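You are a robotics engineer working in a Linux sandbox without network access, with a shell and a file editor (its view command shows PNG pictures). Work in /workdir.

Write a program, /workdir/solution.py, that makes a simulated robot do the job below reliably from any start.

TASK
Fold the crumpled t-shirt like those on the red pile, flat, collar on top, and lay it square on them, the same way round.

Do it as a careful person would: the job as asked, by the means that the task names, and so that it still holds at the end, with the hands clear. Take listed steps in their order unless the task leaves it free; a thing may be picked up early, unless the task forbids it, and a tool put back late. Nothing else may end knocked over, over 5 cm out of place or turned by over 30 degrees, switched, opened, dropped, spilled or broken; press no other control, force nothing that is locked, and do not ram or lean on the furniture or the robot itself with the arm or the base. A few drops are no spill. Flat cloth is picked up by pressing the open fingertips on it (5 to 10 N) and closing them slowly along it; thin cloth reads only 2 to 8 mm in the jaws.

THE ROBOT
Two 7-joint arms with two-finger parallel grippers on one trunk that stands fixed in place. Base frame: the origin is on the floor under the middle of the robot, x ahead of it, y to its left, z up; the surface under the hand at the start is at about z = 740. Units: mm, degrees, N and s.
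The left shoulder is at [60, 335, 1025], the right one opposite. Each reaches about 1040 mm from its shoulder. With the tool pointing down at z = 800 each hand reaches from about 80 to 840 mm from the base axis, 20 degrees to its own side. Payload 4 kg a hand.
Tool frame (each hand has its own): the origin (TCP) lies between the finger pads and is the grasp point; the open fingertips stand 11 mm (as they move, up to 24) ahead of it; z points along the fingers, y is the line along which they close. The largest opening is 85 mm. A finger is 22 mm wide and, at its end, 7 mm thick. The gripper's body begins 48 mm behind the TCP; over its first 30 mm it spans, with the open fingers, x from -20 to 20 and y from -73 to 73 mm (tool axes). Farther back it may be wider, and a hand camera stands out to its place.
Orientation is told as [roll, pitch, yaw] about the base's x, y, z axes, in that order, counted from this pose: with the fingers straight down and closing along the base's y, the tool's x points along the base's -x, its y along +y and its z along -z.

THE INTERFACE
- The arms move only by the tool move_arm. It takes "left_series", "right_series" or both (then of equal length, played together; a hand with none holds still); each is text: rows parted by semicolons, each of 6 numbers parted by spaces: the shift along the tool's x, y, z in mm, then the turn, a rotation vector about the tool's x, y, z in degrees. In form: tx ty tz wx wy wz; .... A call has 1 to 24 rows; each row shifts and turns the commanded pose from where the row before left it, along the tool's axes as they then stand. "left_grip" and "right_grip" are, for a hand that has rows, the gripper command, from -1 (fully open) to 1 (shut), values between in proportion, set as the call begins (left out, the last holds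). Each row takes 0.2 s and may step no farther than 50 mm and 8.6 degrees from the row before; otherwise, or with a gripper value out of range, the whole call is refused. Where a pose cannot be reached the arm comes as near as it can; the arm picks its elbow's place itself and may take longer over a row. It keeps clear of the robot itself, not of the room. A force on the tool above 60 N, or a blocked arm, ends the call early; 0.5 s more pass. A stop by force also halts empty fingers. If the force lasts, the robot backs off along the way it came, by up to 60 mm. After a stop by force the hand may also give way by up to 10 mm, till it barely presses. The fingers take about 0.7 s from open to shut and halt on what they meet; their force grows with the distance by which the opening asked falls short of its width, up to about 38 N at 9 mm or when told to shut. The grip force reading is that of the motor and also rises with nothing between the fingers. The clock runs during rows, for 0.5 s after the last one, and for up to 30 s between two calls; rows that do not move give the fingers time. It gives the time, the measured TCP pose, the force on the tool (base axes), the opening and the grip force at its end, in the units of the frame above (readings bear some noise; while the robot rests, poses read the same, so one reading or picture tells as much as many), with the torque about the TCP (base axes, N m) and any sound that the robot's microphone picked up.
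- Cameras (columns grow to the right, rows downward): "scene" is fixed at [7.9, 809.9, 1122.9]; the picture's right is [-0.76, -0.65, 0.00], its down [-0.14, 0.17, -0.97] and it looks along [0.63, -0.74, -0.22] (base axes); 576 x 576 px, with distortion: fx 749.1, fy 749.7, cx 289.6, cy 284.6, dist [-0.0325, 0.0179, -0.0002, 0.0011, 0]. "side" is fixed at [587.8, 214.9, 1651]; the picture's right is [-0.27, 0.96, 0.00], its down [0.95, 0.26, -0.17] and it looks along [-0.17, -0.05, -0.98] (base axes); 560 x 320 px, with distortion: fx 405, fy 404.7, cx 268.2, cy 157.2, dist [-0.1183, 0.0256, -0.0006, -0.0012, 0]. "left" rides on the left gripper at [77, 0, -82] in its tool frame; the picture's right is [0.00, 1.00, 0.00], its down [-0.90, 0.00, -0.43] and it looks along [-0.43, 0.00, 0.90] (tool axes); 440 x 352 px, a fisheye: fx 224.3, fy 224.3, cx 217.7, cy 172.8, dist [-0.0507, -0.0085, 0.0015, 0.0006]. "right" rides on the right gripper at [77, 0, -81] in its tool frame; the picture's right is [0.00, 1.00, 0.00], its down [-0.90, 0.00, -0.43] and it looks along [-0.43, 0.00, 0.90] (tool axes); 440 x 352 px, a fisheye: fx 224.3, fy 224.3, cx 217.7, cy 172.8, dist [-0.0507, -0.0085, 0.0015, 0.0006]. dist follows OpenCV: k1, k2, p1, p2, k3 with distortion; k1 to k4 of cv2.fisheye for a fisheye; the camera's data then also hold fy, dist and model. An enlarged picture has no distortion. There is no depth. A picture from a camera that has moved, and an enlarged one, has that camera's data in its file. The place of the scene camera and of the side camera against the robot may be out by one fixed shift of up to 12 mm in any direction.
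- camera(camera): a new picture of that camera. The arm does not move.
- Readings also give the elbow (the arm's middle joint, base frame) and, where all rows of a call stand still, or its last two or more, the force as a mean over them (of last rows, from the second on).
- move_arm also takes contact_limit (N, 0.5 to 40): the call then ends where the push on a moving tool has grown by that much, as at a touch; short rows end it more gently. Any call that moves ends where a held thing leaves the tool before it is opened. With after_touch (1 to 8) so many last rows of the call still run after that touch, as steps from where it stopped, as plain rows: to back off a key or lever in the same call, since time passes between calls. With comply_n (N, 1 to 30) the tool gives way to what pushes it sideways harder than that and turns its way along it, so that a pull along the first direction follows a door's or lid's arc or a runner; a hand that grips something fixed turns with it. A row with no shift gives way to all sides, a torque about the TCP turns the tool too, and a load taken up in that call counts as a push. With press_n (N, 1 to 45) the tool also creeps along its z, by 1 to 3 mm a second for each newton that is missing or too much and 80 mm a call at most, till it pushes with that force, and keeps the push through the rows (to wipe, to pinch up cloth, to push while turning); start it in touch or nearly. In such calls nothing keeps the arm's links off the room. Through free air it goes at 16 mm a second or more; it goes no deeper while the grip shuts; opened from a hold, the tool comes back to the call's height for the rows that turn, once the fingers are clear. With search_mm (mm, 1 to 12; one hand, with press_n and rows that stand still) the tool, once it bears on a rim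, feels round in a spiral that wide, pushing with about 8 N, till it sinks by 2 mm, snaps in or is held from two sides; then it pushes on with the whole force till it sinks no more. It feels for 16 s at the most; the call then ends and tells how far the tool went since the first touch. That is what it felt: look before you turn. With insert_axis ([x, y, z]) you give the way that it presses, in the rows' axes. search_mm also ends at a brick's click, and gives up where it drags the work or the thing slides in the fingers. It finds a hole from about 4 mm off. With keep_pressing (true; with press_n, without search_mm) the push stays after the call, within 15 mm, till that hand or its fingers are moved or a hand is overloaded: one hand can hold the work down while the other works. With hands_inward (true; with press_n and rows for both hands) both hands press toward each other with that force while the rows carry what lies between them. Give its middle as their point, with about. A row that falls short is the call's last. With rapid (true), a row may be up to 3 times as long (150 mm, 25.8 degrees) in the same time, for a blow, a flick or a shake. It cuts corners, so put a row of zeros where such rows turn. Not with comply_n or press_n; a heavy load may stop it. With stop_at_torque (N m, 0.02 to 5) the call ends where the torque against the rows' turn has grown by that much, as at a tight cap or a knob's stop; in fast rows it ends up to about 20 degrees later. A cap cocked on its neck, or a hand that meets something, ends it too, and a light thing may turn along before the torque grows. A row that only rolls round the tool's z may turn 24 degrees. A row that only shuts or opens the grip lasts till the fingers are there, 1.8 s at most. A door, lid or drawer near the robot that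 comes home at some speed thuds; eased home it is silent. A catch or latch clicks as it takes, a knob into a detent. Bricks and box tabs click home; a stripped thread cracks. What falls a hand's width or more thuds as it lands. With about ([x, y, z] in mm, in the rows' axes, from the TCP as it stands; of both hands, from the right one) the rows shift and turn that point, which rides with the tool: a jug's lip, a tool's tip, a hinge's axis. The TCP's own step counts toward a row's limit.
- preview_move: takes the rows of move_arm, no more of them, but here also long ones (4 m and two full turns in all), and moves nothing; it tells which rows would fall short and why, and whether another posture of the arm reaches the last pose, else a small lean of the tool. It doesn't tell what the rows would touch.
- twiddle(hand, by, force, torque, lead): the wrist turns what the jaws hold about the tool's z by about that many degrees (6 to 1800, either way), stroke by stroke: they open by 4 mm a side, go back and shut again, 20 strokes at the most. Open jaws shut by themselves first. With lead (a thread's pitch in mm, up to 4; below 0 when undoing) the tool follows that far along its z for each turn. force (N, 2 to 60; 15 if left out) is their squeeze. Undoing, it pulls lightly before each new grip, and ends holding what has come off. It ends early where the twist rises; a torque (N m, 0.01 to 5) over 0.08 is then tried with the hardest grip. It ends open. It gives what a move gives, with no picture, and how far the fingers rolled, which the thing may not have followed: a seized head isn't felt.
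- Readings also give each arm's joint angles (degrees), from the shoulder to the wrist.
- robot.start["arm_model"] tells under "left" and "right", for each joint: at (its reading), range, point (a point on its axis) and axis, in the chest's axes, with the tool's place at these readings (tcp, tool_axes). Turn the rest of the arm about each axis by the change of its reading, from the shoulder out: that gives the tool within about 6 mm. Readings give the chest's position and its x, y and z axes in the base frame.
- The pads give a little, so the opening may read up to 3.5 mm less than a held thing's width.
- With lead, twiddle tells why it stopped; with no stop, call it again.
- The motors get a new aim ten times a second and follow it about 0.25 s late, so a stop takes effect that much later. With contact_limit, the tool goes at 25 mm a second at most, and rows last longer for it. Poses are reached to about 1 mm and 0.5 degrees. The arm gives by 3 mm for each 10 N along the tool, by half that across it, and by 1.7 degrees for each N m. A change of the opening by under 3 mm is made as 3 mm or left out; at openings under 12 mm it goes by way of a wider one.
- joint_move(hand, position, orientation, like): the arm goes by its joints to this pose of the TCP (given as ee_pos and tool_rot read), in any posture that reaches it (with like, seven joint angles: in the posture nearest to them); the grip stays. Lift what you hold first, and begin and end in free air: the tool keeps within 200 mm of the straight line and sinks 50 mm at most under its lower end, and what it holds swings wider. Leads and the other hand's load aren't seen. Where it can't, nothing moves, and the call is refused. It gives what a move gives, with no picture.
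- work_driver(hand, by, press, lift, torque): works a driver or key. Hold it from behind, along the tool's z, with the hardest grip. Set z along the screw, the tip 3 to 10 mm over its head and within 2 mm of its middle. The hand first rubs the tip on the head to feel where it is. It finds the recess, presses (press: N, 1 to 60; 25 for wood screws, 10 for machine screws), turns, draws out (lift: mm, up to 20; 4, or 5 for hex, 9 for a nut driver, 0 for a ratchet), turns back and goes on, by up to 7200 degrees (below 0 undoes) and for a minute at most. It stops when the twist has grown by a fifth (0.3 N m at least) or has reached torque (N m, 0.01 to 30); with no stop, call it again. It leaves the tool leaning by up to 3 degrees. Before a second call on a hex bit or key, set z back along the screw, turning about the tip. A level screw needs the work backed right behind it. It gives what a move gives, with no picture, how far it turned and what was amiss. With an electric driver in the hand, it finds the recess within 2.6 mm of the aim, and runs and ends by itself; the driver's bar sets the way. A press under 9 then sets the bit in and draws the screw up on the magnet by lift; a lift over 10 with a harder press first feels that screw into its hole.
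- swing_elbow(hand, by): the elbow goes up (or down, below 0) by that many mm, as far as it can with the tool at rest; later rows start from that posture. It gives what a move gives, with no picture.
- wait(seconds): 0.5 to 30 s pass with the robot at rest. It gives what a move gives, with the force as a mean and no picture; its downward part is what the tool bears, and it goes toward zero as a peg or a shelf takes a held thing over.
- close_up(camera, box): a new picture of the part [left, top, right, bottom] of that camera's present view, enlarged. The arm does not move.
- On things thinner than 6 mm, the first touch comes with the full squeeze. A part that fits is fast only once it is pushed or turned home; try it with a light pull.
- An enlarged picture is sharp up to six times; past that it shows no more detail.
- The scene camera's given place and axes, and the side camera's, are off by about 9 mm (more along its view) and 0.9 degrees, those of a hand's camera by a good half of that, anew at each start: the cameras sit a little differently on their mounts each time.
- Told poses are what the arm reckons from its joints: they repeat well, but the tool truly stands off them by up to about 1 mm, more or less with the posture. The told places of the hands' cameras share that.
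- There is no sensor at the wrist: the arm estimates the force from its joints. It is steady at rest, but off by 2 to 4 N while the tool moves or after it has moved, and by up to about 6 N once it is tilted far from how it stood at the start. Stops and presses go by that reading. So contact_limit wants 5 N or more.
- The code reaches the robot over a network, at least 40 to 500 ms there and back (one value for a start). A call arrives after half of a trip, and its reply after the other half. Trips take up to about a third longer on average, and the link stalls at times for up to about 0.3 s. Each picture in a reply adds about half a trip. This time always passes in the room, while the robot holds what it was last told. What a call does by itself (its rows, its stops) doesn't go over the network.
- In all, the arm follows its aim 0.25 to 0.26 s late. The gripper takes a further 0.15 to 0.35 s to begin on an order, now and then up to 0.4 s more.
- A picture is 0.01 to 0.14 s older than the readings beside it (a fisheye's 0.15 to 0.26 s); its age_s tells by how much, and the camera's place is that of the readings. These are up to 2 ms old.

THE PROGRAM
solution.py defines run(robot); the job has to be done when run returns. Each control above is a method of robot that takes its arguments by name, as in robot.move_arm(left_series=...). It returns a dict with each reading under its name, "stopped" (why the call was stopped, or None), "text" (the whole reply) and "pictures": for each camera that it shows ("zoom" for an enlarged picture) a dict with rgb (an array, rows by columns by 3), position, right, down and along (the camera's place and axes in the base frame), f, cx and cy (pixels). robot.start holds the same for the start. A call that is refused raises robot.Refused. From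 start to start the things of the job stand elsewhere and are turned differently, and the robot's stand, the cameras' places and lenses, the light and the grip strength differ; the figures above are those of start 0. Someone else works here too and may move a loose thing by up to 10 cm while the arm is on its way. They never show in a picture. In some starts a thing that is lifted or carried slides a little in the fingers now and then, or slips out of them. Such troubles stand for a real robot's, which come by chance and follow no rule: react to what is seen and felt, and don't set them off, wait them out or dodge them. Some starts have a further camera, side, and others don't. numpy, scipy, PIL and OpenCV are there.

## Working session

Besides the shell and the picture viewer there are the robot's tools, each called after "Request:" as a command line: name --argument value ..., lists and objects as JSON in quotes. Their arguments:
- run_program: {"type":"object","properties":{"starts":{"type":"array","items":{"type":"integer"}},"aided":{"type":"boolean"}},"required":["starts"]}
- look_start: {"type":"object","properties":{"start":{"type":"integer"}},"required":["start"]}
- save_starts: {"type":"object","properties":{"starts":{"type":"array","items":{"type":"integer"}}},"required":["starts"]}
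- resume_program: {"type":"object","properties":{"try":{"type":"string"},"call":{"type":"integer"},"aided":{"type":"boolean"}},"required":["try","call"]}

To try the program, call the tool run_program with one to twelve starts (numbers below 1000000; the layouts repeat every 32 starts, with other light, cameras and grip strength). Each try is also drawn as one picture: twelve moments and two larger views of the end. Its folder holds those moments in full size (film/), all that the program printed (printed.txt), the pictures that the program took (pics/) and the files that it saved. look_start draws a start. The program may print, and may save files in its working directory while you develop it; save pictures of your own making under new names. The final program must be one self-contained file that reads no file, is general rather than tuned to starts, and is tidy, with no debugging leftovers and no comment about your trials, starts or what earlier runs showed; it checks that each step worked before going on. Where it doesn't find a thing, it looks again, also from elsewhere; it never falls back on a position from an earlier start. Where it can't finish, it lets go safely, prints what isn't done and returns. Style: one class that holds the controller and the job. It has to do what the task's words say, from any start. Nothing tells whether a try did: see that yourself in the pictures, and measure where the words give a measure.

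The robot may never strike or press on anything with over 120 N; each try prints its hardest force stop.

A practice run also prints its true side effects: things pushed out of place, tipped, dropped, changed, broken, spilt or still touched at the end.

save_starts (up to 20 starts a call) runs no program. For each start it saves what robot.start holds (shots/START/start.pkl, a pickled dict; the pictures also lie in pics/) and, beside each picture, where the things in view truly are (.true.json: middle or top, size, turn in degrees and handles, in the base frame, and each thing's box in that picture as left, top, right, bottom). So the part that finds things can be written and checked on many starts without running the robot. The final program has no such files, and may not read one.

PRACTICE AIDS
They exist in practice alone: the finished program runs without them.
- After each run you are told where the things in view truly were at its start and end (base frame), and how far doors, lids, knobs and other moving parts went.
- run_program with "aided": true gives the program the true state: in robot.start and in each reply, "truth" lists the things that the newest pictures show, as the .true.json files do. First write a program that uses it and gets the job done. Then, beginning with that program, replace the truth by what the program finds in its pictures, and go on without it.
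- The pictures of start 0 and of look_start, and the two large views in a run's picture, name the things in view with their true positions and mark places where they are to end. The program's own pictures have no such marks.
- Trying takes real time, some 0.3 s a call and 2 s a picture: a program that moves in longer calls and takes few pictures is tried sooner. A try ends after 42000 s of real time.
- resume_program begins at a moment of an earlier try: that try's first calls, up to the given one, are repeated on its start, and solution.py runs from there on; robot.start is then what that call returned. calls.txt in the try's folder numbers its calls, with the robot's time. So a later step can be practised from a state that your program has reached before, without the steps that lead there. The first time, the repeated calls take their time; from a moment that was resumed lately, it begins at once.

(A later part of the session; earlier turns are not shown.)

View /workdir/runs/025_start16/film.png

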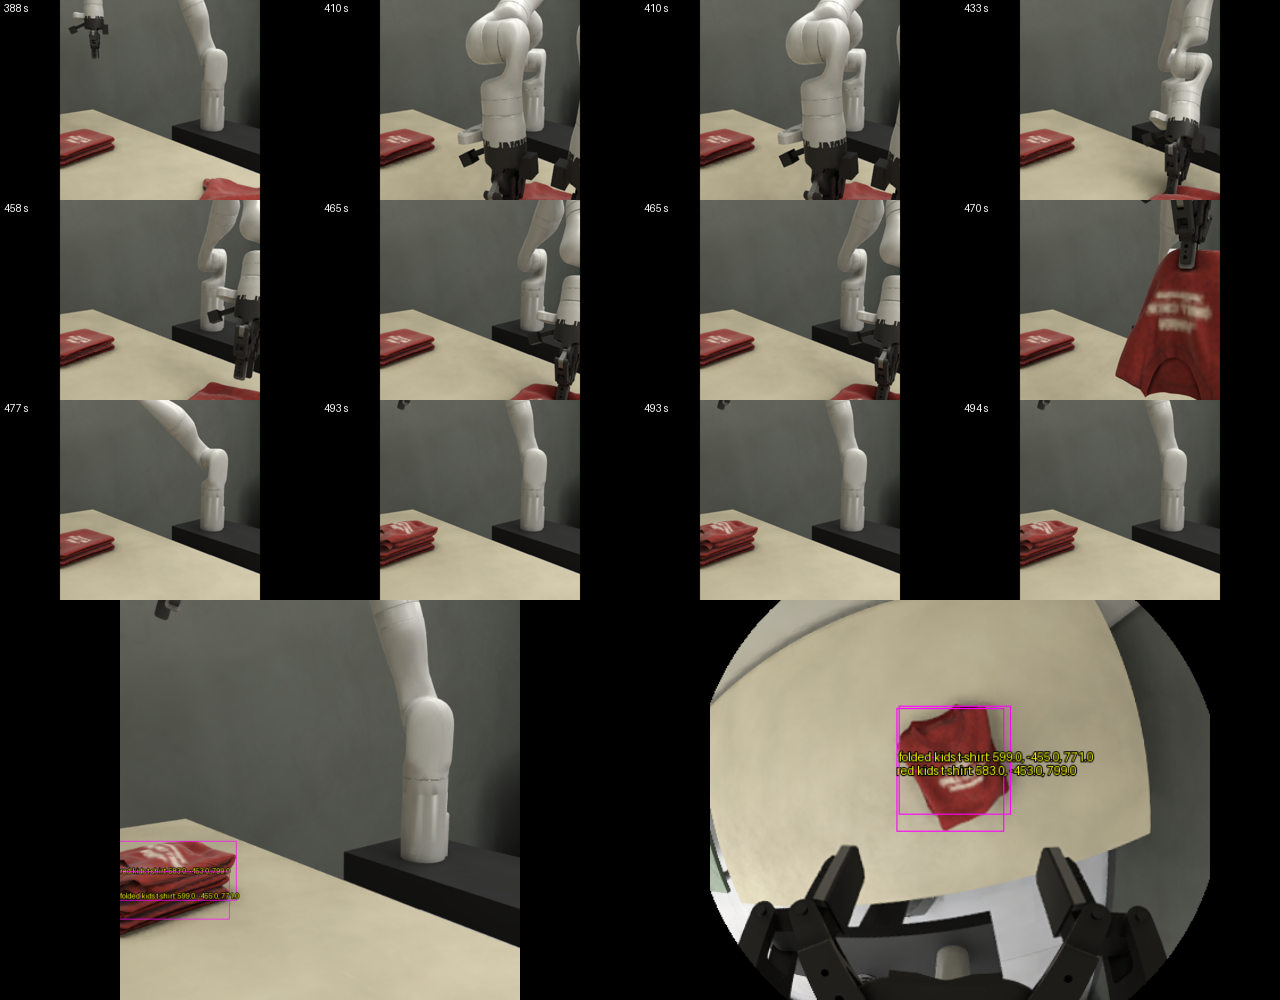

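```bash
cd /workdir; ls; wc -l dev/src/*; cat dev/src/a_head.py
```

```text
__pycache__
dev
pics
runs
shots
solution.py
start0
  231 dev/src/a_head.py
  243 dev/src/b_see.py
  376 dev/src/c_ctl.py
  197 dev/src/d_job.py
  200 dev/src/e_job.py
   10 dev/src/f_run.py
   87 dev/src/y_dev.py
 1344 total
"""Folds a crumpled t-shirt like those on the pile and lays it square on them.

The shirt is hung up and laid out again until it lies flat with its print up. Then both sides
are tucked under, and it is picked up across its middle, which halves it, and laid on the pile.

A hand pose is six numbers: the place of the fingertips, then yaw (the side that the hand's
camera is on), pitch (about the closing line) and roll, in degrees. A frame is a place on the
table and a heading; its coordinates run to the left of that heading and back against it.
"""
import itertools
from contextlib import suppress

import cv2
import numpy as np
from scipy import ndimage, optimize
from scipy.spatial.transform import Rotation

HANDS = ("left", "right")
OTHER = {"left": "right", "right": "left"}
SIDE = {"left": 1, "right": -1}
TABLE = 740.0
MOST_PINCHES = 60


# Plane geometry

def unit(degrees):
    a = np.radians(degrees)
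    return np.stack([np.cos(a), np.sin(a)], -1)


def heading(v):
    return np.degrees(np.arctan2(v[..., 1], v[..., 0]))


def wrap(degrees, period=360):
    return (degrees + period / 2) % period - period / 2


def length(v):
    return np.linalg.norm(v, axis=-1)


def place(frame, points):
    """A frame's coordinates as places on the table."""
    points = np.asarray(points, float)
    return frame[..., :2] + points[..., :1] * unit(frame[..., 2] + 90) - points[..., 1:2] * unit(frame[..., 2])


def within(frame, points):
    """Places on the table in a frame's coordinates."""
    return (points - frame[:2]) @ np.stack([unit(frame[2] + 90), -unit(frame[2])], -1)


def alike(frames, frame):
    return (length(frames[:, :2] - frame[:2]) < 70) & (np.abs(wrap(frames[:, 2] - frame[2])) < 15)


def box_distance(points, low, high):
    """The distance of points from a box, negative inside it."""
    beyond = np.maximum(low - points, points - high)
    return length(np.maximum(beyond, 0)) + np.minimum(beyond.max(-1), 0)


def mirrored(half):
    half = np.array(half, float)
    return np.vstack([half, np.c_[-half[::-1, 0], half[::-1, 1:]]])


def resample(polygon, spacing):
    ring = np.vstack([polygon, polygon[:1]])
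    run = np.r_[0, np.cumsum(length(np.diff(ring, axis=0)))]
    at = np.linspace(0, run[-1], int(run[-1] / spacing), endpoint=False)
    return np.stack([np.interp(at, run, ring[:, k]) for k in (0, 1)], -1)


# The arms

SHOULDER = {"left": np.array([60.0, 335.0, 1025.0]), "right": np.array([60.0, -335.0, 1025.0])}
UPPER_ARM, FOREARM, HAND_LENGTH, FINGERTIP = 420.0, 315.0, 309.5, 24.0
# Balls that cover a hand, the fingers last: place in the tool's axes, and radius.
HAND_BALLS = np.array([(0, 0, -245, 46), (0, 0, -185, 46), (0, 0, -130, 44), (0, 35, -70, 32),
                       (0, -35, -70, 32), (77, 0, -90, 28), (58, 22, -175, 26),
                       (58, -22, -175, 26), (0, 0, -10, 22)], float)
RADII = np.r_[55, 62, 68, 62, 56, 52, 50, HAND_BALLS[:, 3]]
MOST_STRAIN = 4
# The degrees by which yaw, pitch and roll may readily differ at each pose of a lay.
NEAT_GIVE = np.array([(20, 40, 10), (12, 40, 0), (25, 40, 30), (25, 50, 40), (25, 50, 40), (20, 40, 30),
                      (15, 30, 15), (30, 40, 40)], float)
LOOSE_GIVE = np.array([(30, 40, 10), (25, 40, 0), (50, 40, 30)] + [(90, 50, 50)] * 3 + [(90, 35, 30), (90, 40, 40)], float)


def tip_offset(axes):
    """From the TCP to the point under the fingertips that is level with their lowest edge."""
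    offset = FINGERTIP * axes[..., 2]
    offset[..., 2] -= 11 * np.abs(axes[..., 2, 0]) + 4 * np.abs(axes[..., 2, 1])
    return offset


def tool_frame(pose):
    """The TCP and the tool's axes (as columns) of one hand pose or of many."""
    pose = np.asarray(pose, float)
    angles = pose[..., [3, 5, 4]].reshape(-1, 3) * [1, 1, -1]
    axes = Rotation.from_euler("ZXY", angles, degrees=True).as_matrix() * [1, -1, -1]
    axes = axes.reshape(pose.shape[:-1] + (3, 3))
    return pose[..., :3] - tip_offset(axes), axes


def arm_model(hand, pose, clearance):
    """Ball centres along an arm, and by how far it is past its own limits and the room's."""
    tcp, axes = tool_frame(pose)
    shoulder = SHOULDER[hand]
    wrist = tcp - HAND_LENGTH * axes[..., 2]
    reach = length(wrist - shoulder)
    out = (wrist - shoulder) / reach[..., None]
    span = np.clip(reach, 200, UPPER_ARM + FOREARM - 2)[..., None]
    along = (UPPER_ARM ** 2 - FOREARM ** 2 + span ** 2) / (2 * span)
    up = np.array([0, 0, 1.0]) - out * out[..., 2:]
    elbow = shoulder + along * out + np.sqrt(UPPER_ARM ** 2 - along ** 2) * up / length(up)[..., None]
    links = [shoulder + t * (elbow - shoulder) for t in (0.35, 0.7, 1)]
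    links += [elbow + t * (wrist - elbow) for t in (0.25, 0.5, 0.75, 1)]
    palm = tcp[..., None, :] + HAND_BALLS[:, :3] @ np.swapaxes(axes, -1, -2)
    forearm = (wrist - elbow) / length(wrist - elbow)[..., None]
    bend = np.degrees(np.arccos(np.clip((forearm * axes[..., 2]).sum(-1), -1, 1)))
    twist = np.abs(wrap(pose[..., 3] - heading(pose[..., :2] - shoulder[:2])))
    lean = np.degrees(np.arccos(np.clip(-axes[..., 2, 2], -1, 1)))
    balls = np.concatenate([np.stack(links, -2), palm], -2)
    crowded = (RADII + 10 - clearance(balls))[..., :-1].max(-1)
    excess = np.stack([(reach - 720) / 2, (300 - reach) / 4, (bend - 106) / 1.5,
                       (twist - 125) / 4, (lean - 65) / 5, crowded / 1.2], -1)
    return balls, np.maximum(excess, 0)


def strain(poses, clearance):
    """By how far both arms are past their limits or too near each other, at each pose."""
    (left, a), (right, b) = (arm_model(hand, poses[hand], clearance) for hand in HANDS)
    square = ((left ** 2).sum(-1)[..., :, None] + (right ** 2).sum(-1)[..., None, :]
              - 2 * left @ np.swapaxes(right, -1, -2))
    gap = np.sqrt(np.maximum(square, 1)) - RADII[:, None] - RADII
    return np.concatenate([a, b, np.maximum(25 - gap.min(-1), 0) / 4], -1)


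def ease(wanted, give, clearance, rounds=12):
    """Turns the hands as little as needed for both arms to follow their tracks.

    wanted and give hold, for each hand, poses and the degrees by which each angle may
    readily differ. Returns the poses, the cost of the changes and the strain that is left.
    """
    base = np.stack([wanted[hand] for hand in HANDS])
    base[..., 3] = np.unwrap(base[..., 3], period=360)
    scale = np.stack([give[hand] for hand in HANDS])
    free = np.flatnonzero(scale > 0)

    def poses_at(x):
        change = np.zeros((len(x), scale.size))
        change[:, free] = x
        change = change.reshape((-1,) + scale.shape) * scale
        return base + np.concatenate([0 * change, change], -1), change

    def strain_along(poses):
        between = [poses[:, :, :-1] + t * np.diff(poses, axis=2) for t in (1 / 3, 2 / 3)]
        return strain(dict(zip(HANDS, np.swapaxes(np.concatenate([poses] + between, 2), 0, 1))), clearance)

    def residuals(x):
        poses, change = poses_at(x)
        drift = np.diff(change, axis=2) / [30, 18, 30]
        return np.hstack([x, drift.reshape(len(x), -1), strain_along(poses).reshape(len(x), -1)])

    x = np.zeros(len(free))
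    for _ in range(rounds):
        r = residuals(x + np.vstack([0 * x, 1e-3 * np.eye(len(x))]))
        jacobian = (r[1:] - r[0]).T / 1e-3
        step = -np.linalg.solve(jacobian.T @ jacobian, jacobian.T @ r[0])
        tries = x + np.array([0, 0.05, 0.15, 0.35, 0.65, 1])[:, None] * step
        costs = (residuals(tries) ** 2).sum(1)
        x = tries[costs.argmin()]
        if costs.min() > 0.995 * costs[0]:
            break
    poses = poses_at(x[None])[0]
    return dict(zip(HANDS, poses[0])), float(costs.min()), float(strain_along(poses).max())


def turned_round(track):
    """The same track with the hand's camera on the other side."""
    return np.asarray(track, float) * [1, 1, 1, 1, -1, -1] + [0, 0, 0, 180, 0, 0]


def effort_table(heights, yaws):
    """How hard places are to reach, by their distance from the shoulder, height and the hand's yaw."""
    far, high, yaw, lean = np.meshgrid(np.arange(0, 1400, 20), heights, yaws, np.arange(-47, 70, 5), indexing="ij")
    poses = np.stack([60 + far, 335 + 0 * far, TABLE + high, yaw, lean, 0 * far], -1).astype(float)
    excess = arm_model("left", poses, lambda points: points[..., 2] - TABLE)[1]
    return np.minimum((lean / 30) ** 2 + (excess ** 2).sum(-1) / 4, 300).min(-1).squeeze()


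CARRY_EFFORT, PINCH_EFFORT = effort_table(np.arange(0, 640, 20), [0]), effort_table([0], np.arange(0, 91, 10))


def effort(tips, yaws=None):
    """A quick estimate of how hard it is to have the given hands at these places and heights.

    With yaws, they are to pinch there, and so can lean in one direction only.
    """
    total = 0
    for hand, tip in tips.items():
        arm = tip[..., :2] - SHOULDER[hand][:2]
        table, index = CARRY_EFFORT, tip[..., 2] / 20
        if yaws is not None:
            table, index = PINCH_EFFORT, np.abs(wrap(yaws[hand] - heading(arm), 180)) / 10
        total += ndimage.map_coordinates(table, [length(arm) / 20, index], order=1, mode="nearest")
        if OTHER[hand] in tips:
            other = tips[OTHER[hand]][..., :2] - SHOULDER[hand][:2]
            beside = SIDE[hand] * (other[..., 0] * arm[..., 1] - other[..., 1] * arm[..., 0]) / length(arm)
            before = np.clip((length(arm) - length(other)) / 150, 0, 1)
            total += (before * np.maximum(150 + 0.1 * tip[..., 2] - beside, 0) / 35) ** 2
    return total


def shared_effort(frames, points, yaw=None):
    """The effort of two points of each frame, for both ways to share them out; yaw is the frame's own."""
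    tips = np.swapaxes(raised(frames, points), 0, 1)
    yaws = None if yaw is None else dict.fromkeys(HANDS, frames[:, 2] + yaw)
    return np.array([effort(dict(zip(order, tips)), yaws) for order in (HANDS, HANDS[::-1])])


def raised(frames, points):
    """Points given as two frame coordinates and a height, in each of many frames."""
    points = np.asarray(points, float)
    flat = place(frames[:, None], points)
    return np.dstack([flat, np.broadcast_to(points[:, 2], flat.shape[:2])])
```

```bash
cd /workdir; cat dev/src/b_see.py
```

```text
# The shirt, in a frame at its collar

HALF_OUTLINE = np.array([(0, 12), (25, 10), (51, 0), (75, 15), (130, 41), (185, 69), (243, 104),
                         (196, 180), (160, 178), (157, 435)], float)
OUTLINE = mirrored(HALF_OUTLINE)
HALF_BODY, SHIRT_LENGTH = HALF_OUTLINE[-1]
SHOULDER_SEAM, SLEEVE_TIP, PRINT_MIDDLE = np.array([165.0, 59.0]), HALF_OUTLINE[6], np.array([0.0, 124.0])


def tucked(points, left, right):
    """Outline points as they lie once the sides beyond these two lines are folded away."""
    x = np.clip(points[:, 0], right, left)
    top = np.interp(np.abs(x), *HALF_OUTLINE[:7].T)
    return np.stack([x, np.maximum(points[:, 1], top)], -1)


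def packet_outline(width, depth):
    """The outline of a folded shirt."""
    shoulder = (width / 2, np.interp(width / 2, *HALF_OUTLINE[:7].T))
    return mirrored([*HALF_OUTLINE[:4], shoulder, (width / 2, depth - 6), (width / 2 - 6, depth)])


# Pictures. Top views have GRID millimetres a pixel, x up and y to the left, from this corner.

GRID, CORNER, VIEW_SHAPE = 2.0, np.array([1100.0, 1100.0]), (500, 1050)


def to_table(cells):
    return CORNER - GRID * np.asarray(cells, float)


def to_cells(points):
    return (CORNER - np.asarray(points, float)) / GRID


VIEW_POINTS = to_table(np.moveaxis(np.indices(VIEW_SHAPE), 0, -1))


def project(picture, points):
    """Pixels of points in the base frame; those out of sight get negative ones."""
    d = points - np.asarray(picture["position"])
    x, y, z = (d @ np.asarray(picture[axis]) for axis in ("right", "down", "along"))
    if picture.get("model") == "fisheye":
        radius = np.hypot(x, y) + 1e-9
        angle = np.arctan2(radius, z)
        scale = angle * np.polyval([*picture["dist"][::-1], 1], angle ** 2) / radius
        hidden = angle > 1.3
    else:
        scale, hidden = 1 / np.maximum(z, 1e-6), z <= 0
    pixels = np.stack([x * scale * picture["f"] + picture["cx"],
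                       y * scale * picture.get("fy", picture["f"]) + picture["cy"]], -1)
    pixels[hidden] = -1e4
    return pixels


def top_view(picture, height):
    """The picture as it falls on a level plane; black where it shows nothing."""
    pixels = project(picture, np.dstack([VIEW_POINTS, np.full(VIEW_SHAPE, height)])).astype(np.float32)
    return cv2.remap(np.ascontiguousarray(picture["rgb"]), pixels[..., 0], pixels[..., 1], cv2.INTER_LINEAR)


def regions(mask, least):
    """The connected parts of a mask that cover so many square millimetres, the largest first."""
    labels, count = ndimage.label(mask)
    sizes = np.bincount(labels.ravel(), minlength=count + 1)[1:] * GRID ** 2
    return [labels == k + 1 for k in np.argsort(-sizes) if sizes[k] >= least]


def area(mask):
    return mask.sum() * GRID ** 2


def middle(mask):
    return VIEW_POINTS[mask].mean(0)


def filled(polygon):
    mask = np.zeros(VIEW_SHAPE, np.uint8)
    cv2.fillPoly(mask, [np.round(to_cells(polygon)[:, ::-1] * 16).astype(np.int32)], 1, shift=4)
    return mask > 0


def grown(mask, by):
    return cv2.distanceTransform((~mask).astype(np.uint8), cv2.DIST_L2, 5) <= by / GRID


def contour(mask):
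    """The outer edge of a mask's largest part, anticlockwise, in steps of 4 mm."""
    found = cv2.findContours(mask.astype(np.uint8), cv2.RETR_EXTERNAL, cv2.CHAIN_APPROX_NONE)[0]
    points = to_table(max(found, key=cv2.contourArea)[:, 0, ::-1])
    points = ndimage.gaussian_filter1d(points, 1, axis=0, mode="wrap")
    return resample(points if cv2.contourArea(points.astype(np.float32), True) > 0 else points[::-1], 4)


def edge_distance(mask):
    """A function that gives the distance of table points from the mask's edge, negative inside."""
    inside = mask.astype(np.uint8)
    field = cv2.distanceTransform(1 - inside, cv2.DIST_L2, 5) - cv2.distanceTransform(inside, cv2.DIST_L2, 5)
    field = GRID * (field - np.sign(field) / 2)
    return lambda points: ndimage.map_coordinates(field, np.moveaxis(to_cells(points), -1, 0), order=1, mode="nearest")


def red_mask(image):
    r, g, b = np.moveaxis(cv2.GaussianBlur(image.astype(np.float32), (0, 0), 0.8), -1, 0)
    return (r > 1.55 * g + 5) & (r > 1.4 * b + 5)


def cloth_and_print(view):
    """Where a top view shows cloth, and where the white print on it."""
    red = red_mask(view)
    holes = ndimage.binary_fill_holes(red) & ~red
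    for gap in regions(holes, 5000):
        holes &= ~gap
    bright = view[..., 1] > (1.7 * np.median(view[..., 1][red]) if red.any() else 0)
    return red | holes, holes & bright


def find_edge(views, inside, axis, sign, span):
    """The coordinate at which the table ends, going from a point on it along one base axis.

    span is the range of the other coordinate over which the edge is looked for.
    """
    first, last = np.sort((CORNER[1 - axis] - np.array(span)) / GRID).astype(int)
    steps = []
    for view in views:
        shade = np.log(cv2.GaussianBlur(view.astype(np.float32), (0, 0), 1.5) + 8)
        step = np.abs(np.roll(shade, 4, axis) - np.roll(shade, -4, axis)).max(-1)
        steps.append(np.where(grown(red_mask(view), 40) | grown(view.max(-1) == 0, 16), 0, step))
    profile = np.percentile(np.moveaxis(np.max(steps, 0), axis, 0)[:, max(first, 0):last], 30, axis=1)
    cells = np.arange(int(to_cells(inside)[axis]), 4 if sign > 0 else len(profile) - 5, -sign)
    found = np.flatnonzero(profile[cells] > 0.06)
    cells = cells[found[0]:found[0] + 9] if len(found) else cells[-1:]
    return CORNER[axis] - GRID * cells[profile[cells].argmax()]


def mount_errors(sightings):
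    """How each hand's camera truly sits, from views of one point.

    A sighting is a hand, its tool's axes, its camera's told place and a point on the line of
    sight. Returns a shift and a turn for each hand, the point, and the largest misfit.
    """
    spread = np.array([3, 3, 3, 0.3, 0.3, 0.3])

    def misfit(p):
        errors = []
        for hand, axes, position, seen in sightings:
            mount = p[3:].reshape(2, 6)[HANDS.index(hand)] * spread
            ray = Rotation.from_rotvec(axes @ mount[3:], degrees=True).apply(seen - position)
            errors += list(np.cross(p[:3] - position - axes @ mount[:3], ray / length(ray)))
        return np.r_[errors, p[3:]]

    fit = optimize.least_squares(misfit, np.r_[sightings[0][3], np.zeros(12)])
    return dict(zip(HANDS, fit.x[3:].reshape(2, 6) * spread)), fit.x[:3], np.abs(fit.fun[:-12]).max()


def robust_fit(misfit, start):
    """Fits a frame and further lengths, heeding outliers less and less."""
    for scale in (12, 3):
        start = optimize.least_squares(misfit, start, loss="cauchy", f_scale=scale,
                                       x_scale=[1, 1, 0.3] + [1] * (len(start) - 3)).x
    return start


def fit_packet(mask, centre, headings):
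    """Frame, width and depth of the folded shirt round that place, and the fit's mean error."""
    distance, size = edge_distance(mask), np.array([180.0, 220.0])
    points = resample(packet_outline(*size), 6)

    def misfit(p):
        return np.r_[distance(place(p[:3], points * p[3:] / size)), 0.3 * (p[3:] - size)]

    fits = [robust_fit(misfit, np.r_[centre + size[1] / 2 * unit(a), a, size]) for a in headings]
    return min(((p[:3], p[3:], np.minimum(np.abs(misfit(p)), 8).mean()) for p in fits), key=lambda fit: fit[2])


def find_pile(view, near=None):
    """The best fit of a folded shirt round any print in the view (or near a place), or None."""
    cloth, white = cloth_and_print(view)
    prints = [middle(part & white) for part in regions(grown(white, 12), 3000)]
    fits = [fit_packet(cloth, centre, range(0, 360, 45)) for centre in prints
            if near is None or length(centre - near) < 170]
    return min((fit for fit in fits if fit[2] < 4), key=lambda fit: fit[2], default=None)


def fit_outline(mask, frame, lines, visible):
    """Fits the shirt's outline to the mask; lines holds the fold line of each tucked side.

    Returns the frame, the lines, and the errors along the visible part of the body.
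    """
    distance, points = edge_distance(mask), resample(OUTLINE, 8)

    def outline(p):
        limit = {1: 999, -1: 999, **dict(zip(lines, p[3:]))}
        return tucked(points, limit[1], -limit[-1])

    def misfit(p):
        return distance(place(p[:3], outline(p))) * weight

    p = np.r_[frame, list(lines.values())]
    weight = visible(place(p[:3], outline(p))) * np.where(np.abs(outline(p)[:, 0]) > HALF_BODY + 8, 0.4, 1)
    p = robust_fit(misfit, p)
    return p[:3], dict(zip(lines, p[3:])), np.abs(misfit(p))[weight == 1]


def corners(edge):
    """The indices of a contour's outward corners, and by how many degrees it turns at each point."""
    turn = wrap(heading(np.roll(edge, -9, 0) - edge) - heading(edge - np.roll(edge, 9, 0)))
    return np.flatnonzero((turn > 45) & (turn == ndimage.maximum_filter1d(turn, 15, mode="wrap"))), turn


def find_hem(mask):
    """The hem's corners, the shirt's left one first, if it lies stretched out; else None."""
    edge, distance = contour(mask), edge_distance(mask)
    best, found = 1.0, None
    for i, j in itertools.permutations(corners(edge)[0], 2):
        width, up = length(edge[j] - edge[i]), heading(edge[j] - edge[i]) + 90
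        if 250 < width < 340 and (j - i) % len(edge) * 4 < 1.25 * width:
            bow = distance(np.linspace(edge[i], edge[j], 24)[2:-2])
            sides = [edge[(i - 32) % len(edge)] - edge[(i - 8) % len(edge)],
                     edge[(j + 32) % len(edge)] - edge[(j + 8) % len(edge)]]
            slant = np.abs(wrap(heading(np.array(sides)) - up)).max()
            score = max(bow.max() / 18, -bow.min() / 22, slant / 22, abs(width - 2 * HALF_BODY) / 64)
            if score < best:
                best, found = score, edge[[i, j]]
    return found


def find_pinch(mask, tip, yaw=None):
    """For each hand, place and yaw of the pinch nearest to a tip that has both fingertips on the cloth.

    A given yaw is preferred as long as the arm can follow it.
    """
    offsets = np.stack(np.meshgrid(*[np.arange(-90, 91, 3)] * 2, (yaw or 0) + np.arange(0, 180, 15)), -1).reshape(-1, 3)
    frames = offsets + np.r_[tip, 0]
    fingers = place(frames[:, None], mirrored([(19, -8), (19, 8)]))
    cost = length(offsets[:, :2]) + 2 * np.maximum(edge_distance(mask)(fingers) + 4, 0).sum(-1)
    if yaw is not None:
        cost += 14 * np.abs(unit(frames[:, 2] - yaw)[:, 1])
    places = np.c_[frames[:, :2], np.zeros(len(frames))]
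    return {hand: frames[(cost + np.minimum(3 * effort({hand: places}, {hand: frames[:, 2]}), 35)).argmin()]
            for hand in HANDS}
```

```bash
cd /workdir; cat dev/src/c_ctl.py
```

```text
class Trouble(Exception):
    """A step didn't go as planned."""


class OutOfReach(Trouble):
    """The arms can't follow a plan."""


class OutOfTries(Exception):
    """The shirt has been handled so often that going on is of no use."""


class ShirtFolder:
    """The controller of both arms, and the job."""

    def __init__(self, robot):
        self.robot = robot
        self.state = dict(robot.start)
        self.mounts = {hand: np.zeros(6) for hand in HANDS}
        self.edges = np.array([[150.0, -350.0], [950.0, 450.0]])
        self.pile, self.pile_size, self.pile_top = None, None, TABLE + 36
        self.shirt_place, self.held, self.pinches = None, None, 0
        self.last_lay, self.shunned = np.zeros(3), []
        self.random = np.random.default_rng(0)

    # The room

    @property
    def pile_middle(self):
        return place(self.pile, (0, self.pile_size[1] / 2))

    def pile_distance(self, points):
        """The distance of places on the table from the pile, negative on it."""
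        half, depth = self.pile_size[0] / 2 + 8, self.pile_size[1] + 8
        return box_distance(within(self.pile, points), np.array([-half, -8]), np.array([half, depth]))

    def table_margin(self, points):
        return -box_distance(points, *self.edges)

    def clearance(self, points):
        """The distance of points from the table, the pile and what may stand round the table."""
        x, y, z = np.moveaxis(points, -1, 0)
        (_, right), (far, left) = self.edges
        free = np.minimum.reduce([z - TABLE, far - x, left + 220 - y, y - right + 220])
        if self.pile is None:
            return free
        return np.minimum(free, np.hypot(np.maximum(self.pile_distance(points[..., :2]), 0),
                                         np.maximum(z - self.pile_top - 6, 0)))

    # Moving the arms

    def call(self, control, **arguments):
        try:
            reply = getattr(self.robot, control)(**arguments)
        except self.robot.Refused as refusal:
            raise Trouble(f"{control} was refused: {refusal}") from None
        self.state.update(reply)
        return reply

    def axes(self, hand):
        return Rotation.from_euler("xyz", self.state[hand + "_tool_rot"], degrees=True).as_matrix() * [-1, 1, -1]

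    def pose(self, hand):
        axes = self.axes(hand)
        yaw, roll, pitch = Rotation.from_matrix(axes * [1, -1, -1]).as_euler("ZXY", degrees=True)
        return np.r_[self.state[hand + "_ee_pos"] + tip_offset(axes), yaw, -pitch, roll]

    def holds(self, hand):
        return 0.7 < self.state[hand + "_width"] < 18

    def rows_for(self, tracks, step, turn):
        """The poses, row by row, that take the hands along their tracks together."""
        stops = {}
        for hand, track in tracks.items():
            stops[hand] = np.vstack([self.pose(hand), track])
            out = heading(stops[hand][:, :2] - SHOULDER[hand][:2])
            stops[hand][:, 3] = out + wrap(stops[hand][:, 3] - out)
        stops = np.stack(list(stops.values()), 1)
        rows = []
        for a, b in zip(stops, stops[1:]):
            for count in itertools.count(1):
                poses = np.linspace(a, b, count + 1)
                tcp, axes = tool_frame(poses)
                cosine = ((axes[1:] * axes[:-1]).sum((-1, -2)) - 1) / 2
                if length(np.diff(tcp, axis=0)).max() <= step and cosine.min() >= np.cos(np.radians(turn)):
                    break
            rows += list(poses[1:])
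        return dict(zip(tracks, np.swapaxes(rows, 0, 1)))

    def series(self, rows):
        """These poses as the steps that move_arm takes."""
        arguments = {}
        for hand, poses in rows.items():
            tcp, axes = tool_frame(np.vstack([self.pose(hand), poses]))
            back = np.swapaxes(axes[:-1], 1, 2)
            shifts = (back @ np.diff(tcp, axis=0)[..., None])[..., 0]
            turns = Rotation.from_matrix(back @ axes[1:]).as_rotvec(degrees=True)
            arguments[hand + "_series"] = ";".join(" ".join(f"{v:.3f}" for v in row) for row in np.hstack([shifts, turns]))
        return arguments

    def rehearse(self, tracks):
        """Makes sure that the arms, as they stand, can follow these tracks."""
        for step in (150, 250, 500):
            rows = self.rows_for(tracks, step, step / 6)
            if len(next(iter(rows.values()))) <= 24:
                break
        if "fall short" in self.call("preview_move", **self.series(rows))["text"]:
            raise OutOfReach("the arms would fall short")

    def move(self, tracks, step=45, opening=None, rest=0, **options):
        """Takes the hands through their poses. Returns whether a touch (contact_limit) ended it."""
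        if step > 50:
            options["rapid"] = True
        if opening is not None:
            options.update({hand + "_grip": 1 - 2 * opening / 85 for hand in tracks})
        while True:
            rows = self.rows_for(tracks, step, 22 if step > 50 else 7.5)
            rows = {hand: np.vstack([poses] + [poses[-1:]] * rest) for hand, poses in rows.items()}
            part = {hand: poses[:24] for hand, poses in rows.items()}
            stopped = self.call("move_arm", **self.series(part), **options)["stopped"]
            if stopped and "contact_limit" in options and "as was asked" in stopped:
                return True
            if stopped:
                raise Trouble(f"the arm {stopped}")
            for hand, poses in part.items():
                if length(self.pose(hand)[:3] - poses[-1, :3]) > 16:
                    raise OutOfReach(f"the {hand} hand fell short")
            tracks, rest = {hand: poses[24:] for hand, poses in rows.items()}, 0
            if not len(next(iter(tracks.values()))):
                return False

    def grip(self, hands, opening):
        self.call("move_arm", **{hand + "_series": "0 0 0 0 0 0" for hand in hands},
                  **{hand + "_grip": 1 - 2 * opening / 85 for hand in hands})

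    def parked(self, hand):
        y = np.clip(SIDE[hand] * 620, self.edges[0, 1] - 80, self.edges[1, 1] + 80)
        return np.array([430, y, TABLE + 280, SIDE[hand] * 30, 0, 0], float)

    def eased(self, tracks, give):
        """Tracks turned as far as reach and clearance demand, their cost and the strain left.

        A hand without a track is taken to be parked.
        """
        count = len(next(iter(tracks.values())))
        wanted = {hand: np.array(tracks.get(hand, [self.parked(hand)] * count), float) for hand in HANDS}
        gives = {hand: np.broadcast_to(give, (count, 3)) * float(hand in tracks) for hand in HANDS}
        poses, cost, left = ease(wanted, gives, self.clearance)
        return {hand: poses[hand] for hand in tracks}, cost, left

    def best_plan(self, tracks, give):
        """Like eased, with each hand's camera on the side that suits the arms best."""
        plans = [(None, np.inf, np.inf)]
        for flips in itertools.product((False, True), repeat=len(tracks)):
            wanted = {hand: turned_round(track) if flip else np.array(track, float)
                      for (hand, track), flip in zip(tracks.items(), flips)}
            twist = [np.abs(wrap(w[:, 3] - heading(w[:, :2] - SHOULDER[hand][:2]))).max()
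                     for hand, w in wanted.items()]
            if max(twist) < 170:
                poses, cost, left = self.eased(wanted, give)
                plans.append((poses, cost + sum(twist) / 200, left))
        return min(plans, key=lambda plan: plan[1])

    def shared_plan(self, tracks, give):
        """The best plan for two tracks, whichever hand takes which, and the strain left in it."""
        plan, _, left = min((self.best_plan(dict(zip(order, tracks)), give) for order in (HANDS, HANDS[::-1])),
                            key=lambda plan: plan[1])
        return plan, left

    def travel(self, goals, **options):
        """A quick move through free air; a hand without a goal is parked."""
        goals = {hand: goals.get(hand, self.parked(hand)) for hand in HANDS}
        tracks = self.rows_for({hand: [pose] for hand, pose in goals.items()}, 250, 50)
        count = len(tracks["left"])
        tracks = self.eased(tracks, np.full((count, 3), 25.0))[0]
        self.move(tracks, step=135, **options)

    def bearing(self, hand, pose):
        return heading(pose[:2] - SHOULDER[hand][:2])

    def wound_up(self, hand):
        """Whether an arm's first joint has turned far away from its hand, and so toward its stop."""
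        return abs(self.state[hand + "_joint angles"][0] + SIDE[hand] * self.bearing(hand, self.pose(hand))) > 70

    def unwind(self, hand, pose):
        """Takes an arm to a pose by its joints, into the posture with the elbow up."""
        tcp, axes = tool_frame(pose)
        turn = Rotation.from_matrix(axes * [-1, 1, -1]).as_euler("xyz", degrees=True)
        out = self.bearing(hand, pose)
        self.call("joint_move", hand=hand, position=tcp.tolist(), orientation=turn.tolist(),
                  like=[float(-SIDE[hand] * out), 10, 0, 80, 0, 80, float(SIDE[hand] * wrap(out - pose[3]))])

    def rise(self, hands):
        """Lifts those of these hands that are low."""
        for hand in hands:
            if self.pose(hand)[2] < TABLE + 120:
                with suppress(Trouble):
                    self.move({hand: [np.r_[self.pose(hand)[:2], TABLE + 150, self.pose(hand)[3:]]]})

    def park(self):
        """Takes both hands aside, with the arms in their plain posture."""
        try:
            self.travel({})
        except OutOfReach:
            self.rise(HANDS)
        for hand in HANDS:
            if self.wound_up(hand) or length(self.pose(hand)[:3] - self.parked(hand)[:3]) > 40:
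                self.unwind(hand, self.parked(hand))

    # Handling cloth. A plan holds each hand's poses: over the pinch, at the pinch, those that
    # carry the cloth, and one that leads away after it is let go.

    def touch_down(self, poses):
        """Lowers the hands to their poses, each of them stopping early where it meets something."""
        if self.move({hand: [pose] for hand, pose in poses.items()}, step=10, contact_limit=13):
            for hand, pose in poses.items():
                if len(poses) > 1 and self.state[hand + "_ft_force"][2] < 8:
                    self.touch_down({hand: pose})

    def pinch(self, plan, opening):
        """Presses the open fingertips on the cloth and closes them; once more, deeper, on a miss."""
        self.pinches += 1
        if self.pinches > MOST_PINCHES:
            raise OutOfTries("the shirt couldn't be folded")
        self.park()
        self.travel({hand: poses[0] for hand, poses in plan.items()}, opening=opening)
        self.rehearse({hand: poses[1:-1] for hand, poses in plan.items()})
        empty = list(plan)
        for deeper, rise in ((0, -36), (1.5, 20)):
            self.move({hand: [np.r_[plan[hand][1, :2], self.pose(hand)[2] + rise, plan[hand][1, 3:]]] for hand in empty},
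                      opening=opening)
            self.touch_down({hand: plan[hand][1] - [0, 0, deeper, 0, 0, 0] for hand in empty})
            self.grip(empty, 0)
            empty = [hand for hand in plan if not self.holds(hand)]
            if not empty:
                return
        self.grip(plan, opening)
        raise Trouble("a pinch missed the cloth")

    def lay_down(self, tracks, step, release):
        """Follows the tracks, gently to their last pose but one, lets go there and leaves by the last."""
        self.move({hand: poses[:-2] for hand, poses in tracks.items()}, step=step)
        self.move({hand: poses[-2:-1] for hand, poses in tracks.items()}, contact_limit=15)
        self.grip(tracks, release)
        try:
            self.move({hand: poses[-1:] for hand, poses in tracks.items()})
        except OutOfReach:
            self.rise(tracks)

    # Looking

    def picture(self, hand, box=None):
        """A picture from a hand's camera, or a part of it enlarged, with the camera's true place."""
        if box is None:
            picture = dict(self.call("camera", camera=hand)["pictures"][hand])
        else:
            picture = dict(self.call("close_up", camera=hand, box=box)["pictures"]["zoom"])
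        axes, mount = self.axes(hand), self.mounts[hand]
        picture["position"] = picture["position"] + axes @ mount[:3]
        for axis in ("right", "down", "along"):
            picture[axis] = Rotation.from_rotvec(axes @ mount[3:], degrees=True).apply(picture[axis])
        return picture

    def look(self, centre, half, hand=None, turn=0):
        """Holds a hand over a place; returns its camera's whole picture and that place enlarged."""
        hand = hand or ("left" if centre[1] > 0 else "right")
        out = self.bearing(hand, centre)
        back = max(45, length(centre - SHOULDER[hand][:2]) - 580)
        lean = np.degrees(np.arctan2(back - 45, 520)) * unit(turn)
        pose = np.r_[centre - back * unit(out), TABLE + 440, out + turn, 18 + lean[0], -lean[1]]
        try:
            self.travel({hand: pose}, opening=85, rest=2)
        except OutOfReach:
            self.park()
            self.travel({hand: pose}, opening=85, rest=2)
        whole = self.picture(hand)
        rim = project(whole, np.c_[centre + half * unit(np.arange(0, 360, 30)), np.full(12, TABLE)])
        size = whole["rgb"].shape[1::-1]
        box = np.r_[np.clip(rim.min(0), 0, size), np.clip(rim.max(0), 0, size)]
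        return whole, self.picture(hand, [int(v) for v in box])

    def survey(self):
        """Finds the pile, the table's edges and, roughly, the shirt."""
        for hand in HANDS:
            self.unwind(hand, np.array([400, SIDE[hand] * 280, TABLE + 450, 0, 28, 0], float))
        self.call("wait", seconds=0.5)
        pictures = {hand: self.picture(hand) for hand in HANDS}
        elsewhere = (self.look(np.array([550.0, y]), 300)[0] for y in (-250, 250, 1, 550))
        for group in itertools.chain([pictures.values()], ([picture] for picture in elsewhere)):
            fits = [fit for fit in (find_pile(top_view(picture, self.pile_top)) for picture in group) if fit]
            if fits:
                break
        else:
            raise Trouble("the pile wasn't found")
        self.pile, self.pile_size, _ = min(fits, key=lambda fit: fit[2])
        views, centre = {hand: top_view(picture, TABLE) for hand, picture in pictures.items()}, self.pile_middle
        ends = [find_edge([views[hand]], centre, 1, SIDE[hand], centre[0] + [-80, 250]) for hand in HANDS[::-1]]
        self.edges = np.c_[[find_edge(views.values(), centre, 0, sign, ends) for sign in (-1, 1)], ends]
        self.calibrate()
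        self.shirt_place = self.shirt_hint(pictures.values())

    def calibrate(self):
        """Finds how the hands' cameras sit, and the pile's height, from views of its print."""
        for _ in range(3):
            self.measure_pile()
            near_pile = self.pile_distance(VIEW_POINTS) < 0
            sightings = []
            for hand, turn in itertools.product(HANDS, (-70, 0, 70)):
                picture = self.look(self.pile_middle, 170, hand, turn)[1]
                white = cloth_and_print(top_view(picture, self.pile_top))[1] & near_pile
                if area(white) > 500:
                    sightings.append((hand, self.axes(hand), picture["position"], np.r_[middle(white), self.pile_top]))
            if len(sightings) > 4:
                mounts, point, misfit = mount_errors(sightings)
                if misfit < 2.5:
                    self.mounts, self.pile_top = mounts, point[2]
                    break
        self.pile_size = self.measure_pile()

    def measure_pile(self):
        """Brings the pile's frame up to date from straight above; returns its size."""
        for hand, half in ((None, 190), (None, 300), ("left", 300), ("right", 300)):
            fit = find_pile(top_view(self.look(self.pile_middle, half, hand)[1], self.pile_top), self.pile_middle)
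            if fit:
                before, self.pile = self.pile_middle, fit[0]
                if length(self.pile_middle - before) < 40:
                    break
        if not fit:
            raise Trouble("the pile isn't to be seen")
        return fit[1]

    def pile_shadow(self, picture):
        """What the pile covers in a picture's top view of the table."""
        foot = place(self.pile, packet_outline(*self.pile_size))
        eye = picture["position"]
        top = eye[:2] + (foot - eye[:2]) * (eye[2] - TABLE) / (eye[2] - self.pile_top)
        return grown(filled(cv2.convexHull(np.vstack([foot, top]).astype(np.float32))[:, 0]), 14)

    def loose_cloth(self, picture):
        """The largest piece of cloth beside the pile in a picture (or None), and the print in it."""
        cloth, white = cloth_and_print(top_view(picture, TABLE + 3))
        cloth &= ~self.pile_shadow(picture) & (self.table_margin(VIEW_POINTS) > -100)
        parts = regions(ndimage.binary_opening(cloth, iterations=2), 6000)
        if not parts:
            return None, white
        shirt = regions(cloth & grown(parts[0], 10), 0)[0]
        return shirt, white & shirt

    def shirt_hint(self, pictures):
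        """About where these pictures show the shirt, or None."""
        found = [mask for mask in (self.loose_cloth(picture)[0] for picture in pictures) if mask is not None]
        return middle(max(found, key=area)) if found else None

    def see_shirt(self):
        """The shirt's mask and its print in a top view, seen from straight above; empty if it isn't on the table."""
        elsewhere = [np.array([self.edges[0, 0] + 330, y]) for y in np.linspace(*self.edges[:, 1], 6)[1:-1]]
        pile_checked = False
        for _ in range(10):
            if self.shirt_place is None and not elsewhere:
                break
            centre = elsewhere.pop(0) if self.shirt_place is None else self.shirt_place
            whole, enlarged = self.look(centre, 320)
            fit = find_pile(top_view(whole, self.pile_top), self.pile_middle)
            if not pile_checked and fit and length(place(fit[0], (0, fit[1][1] / 2)) - self.pile_middle) > 30:
                pile_checked = True
                with suppress(Trouble):
                    self.measure_pile()
            self.shirt_place = self.shirt_hint([whole])
            if self.shirt_place is not None and length(self.shirt_place - centre) < 110:
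                shirt, white = self.loose_cloth(enlarged)
                if shirt is None or (grown(shirt, 5) & (top_view(enlarged, TABLE + 3).max(-1) == 0)).any():
                    return self.loose_cloth(whole)
                return shirt, white
        return np.zeros((2,) + VIEW_SHAPE, bool)
```

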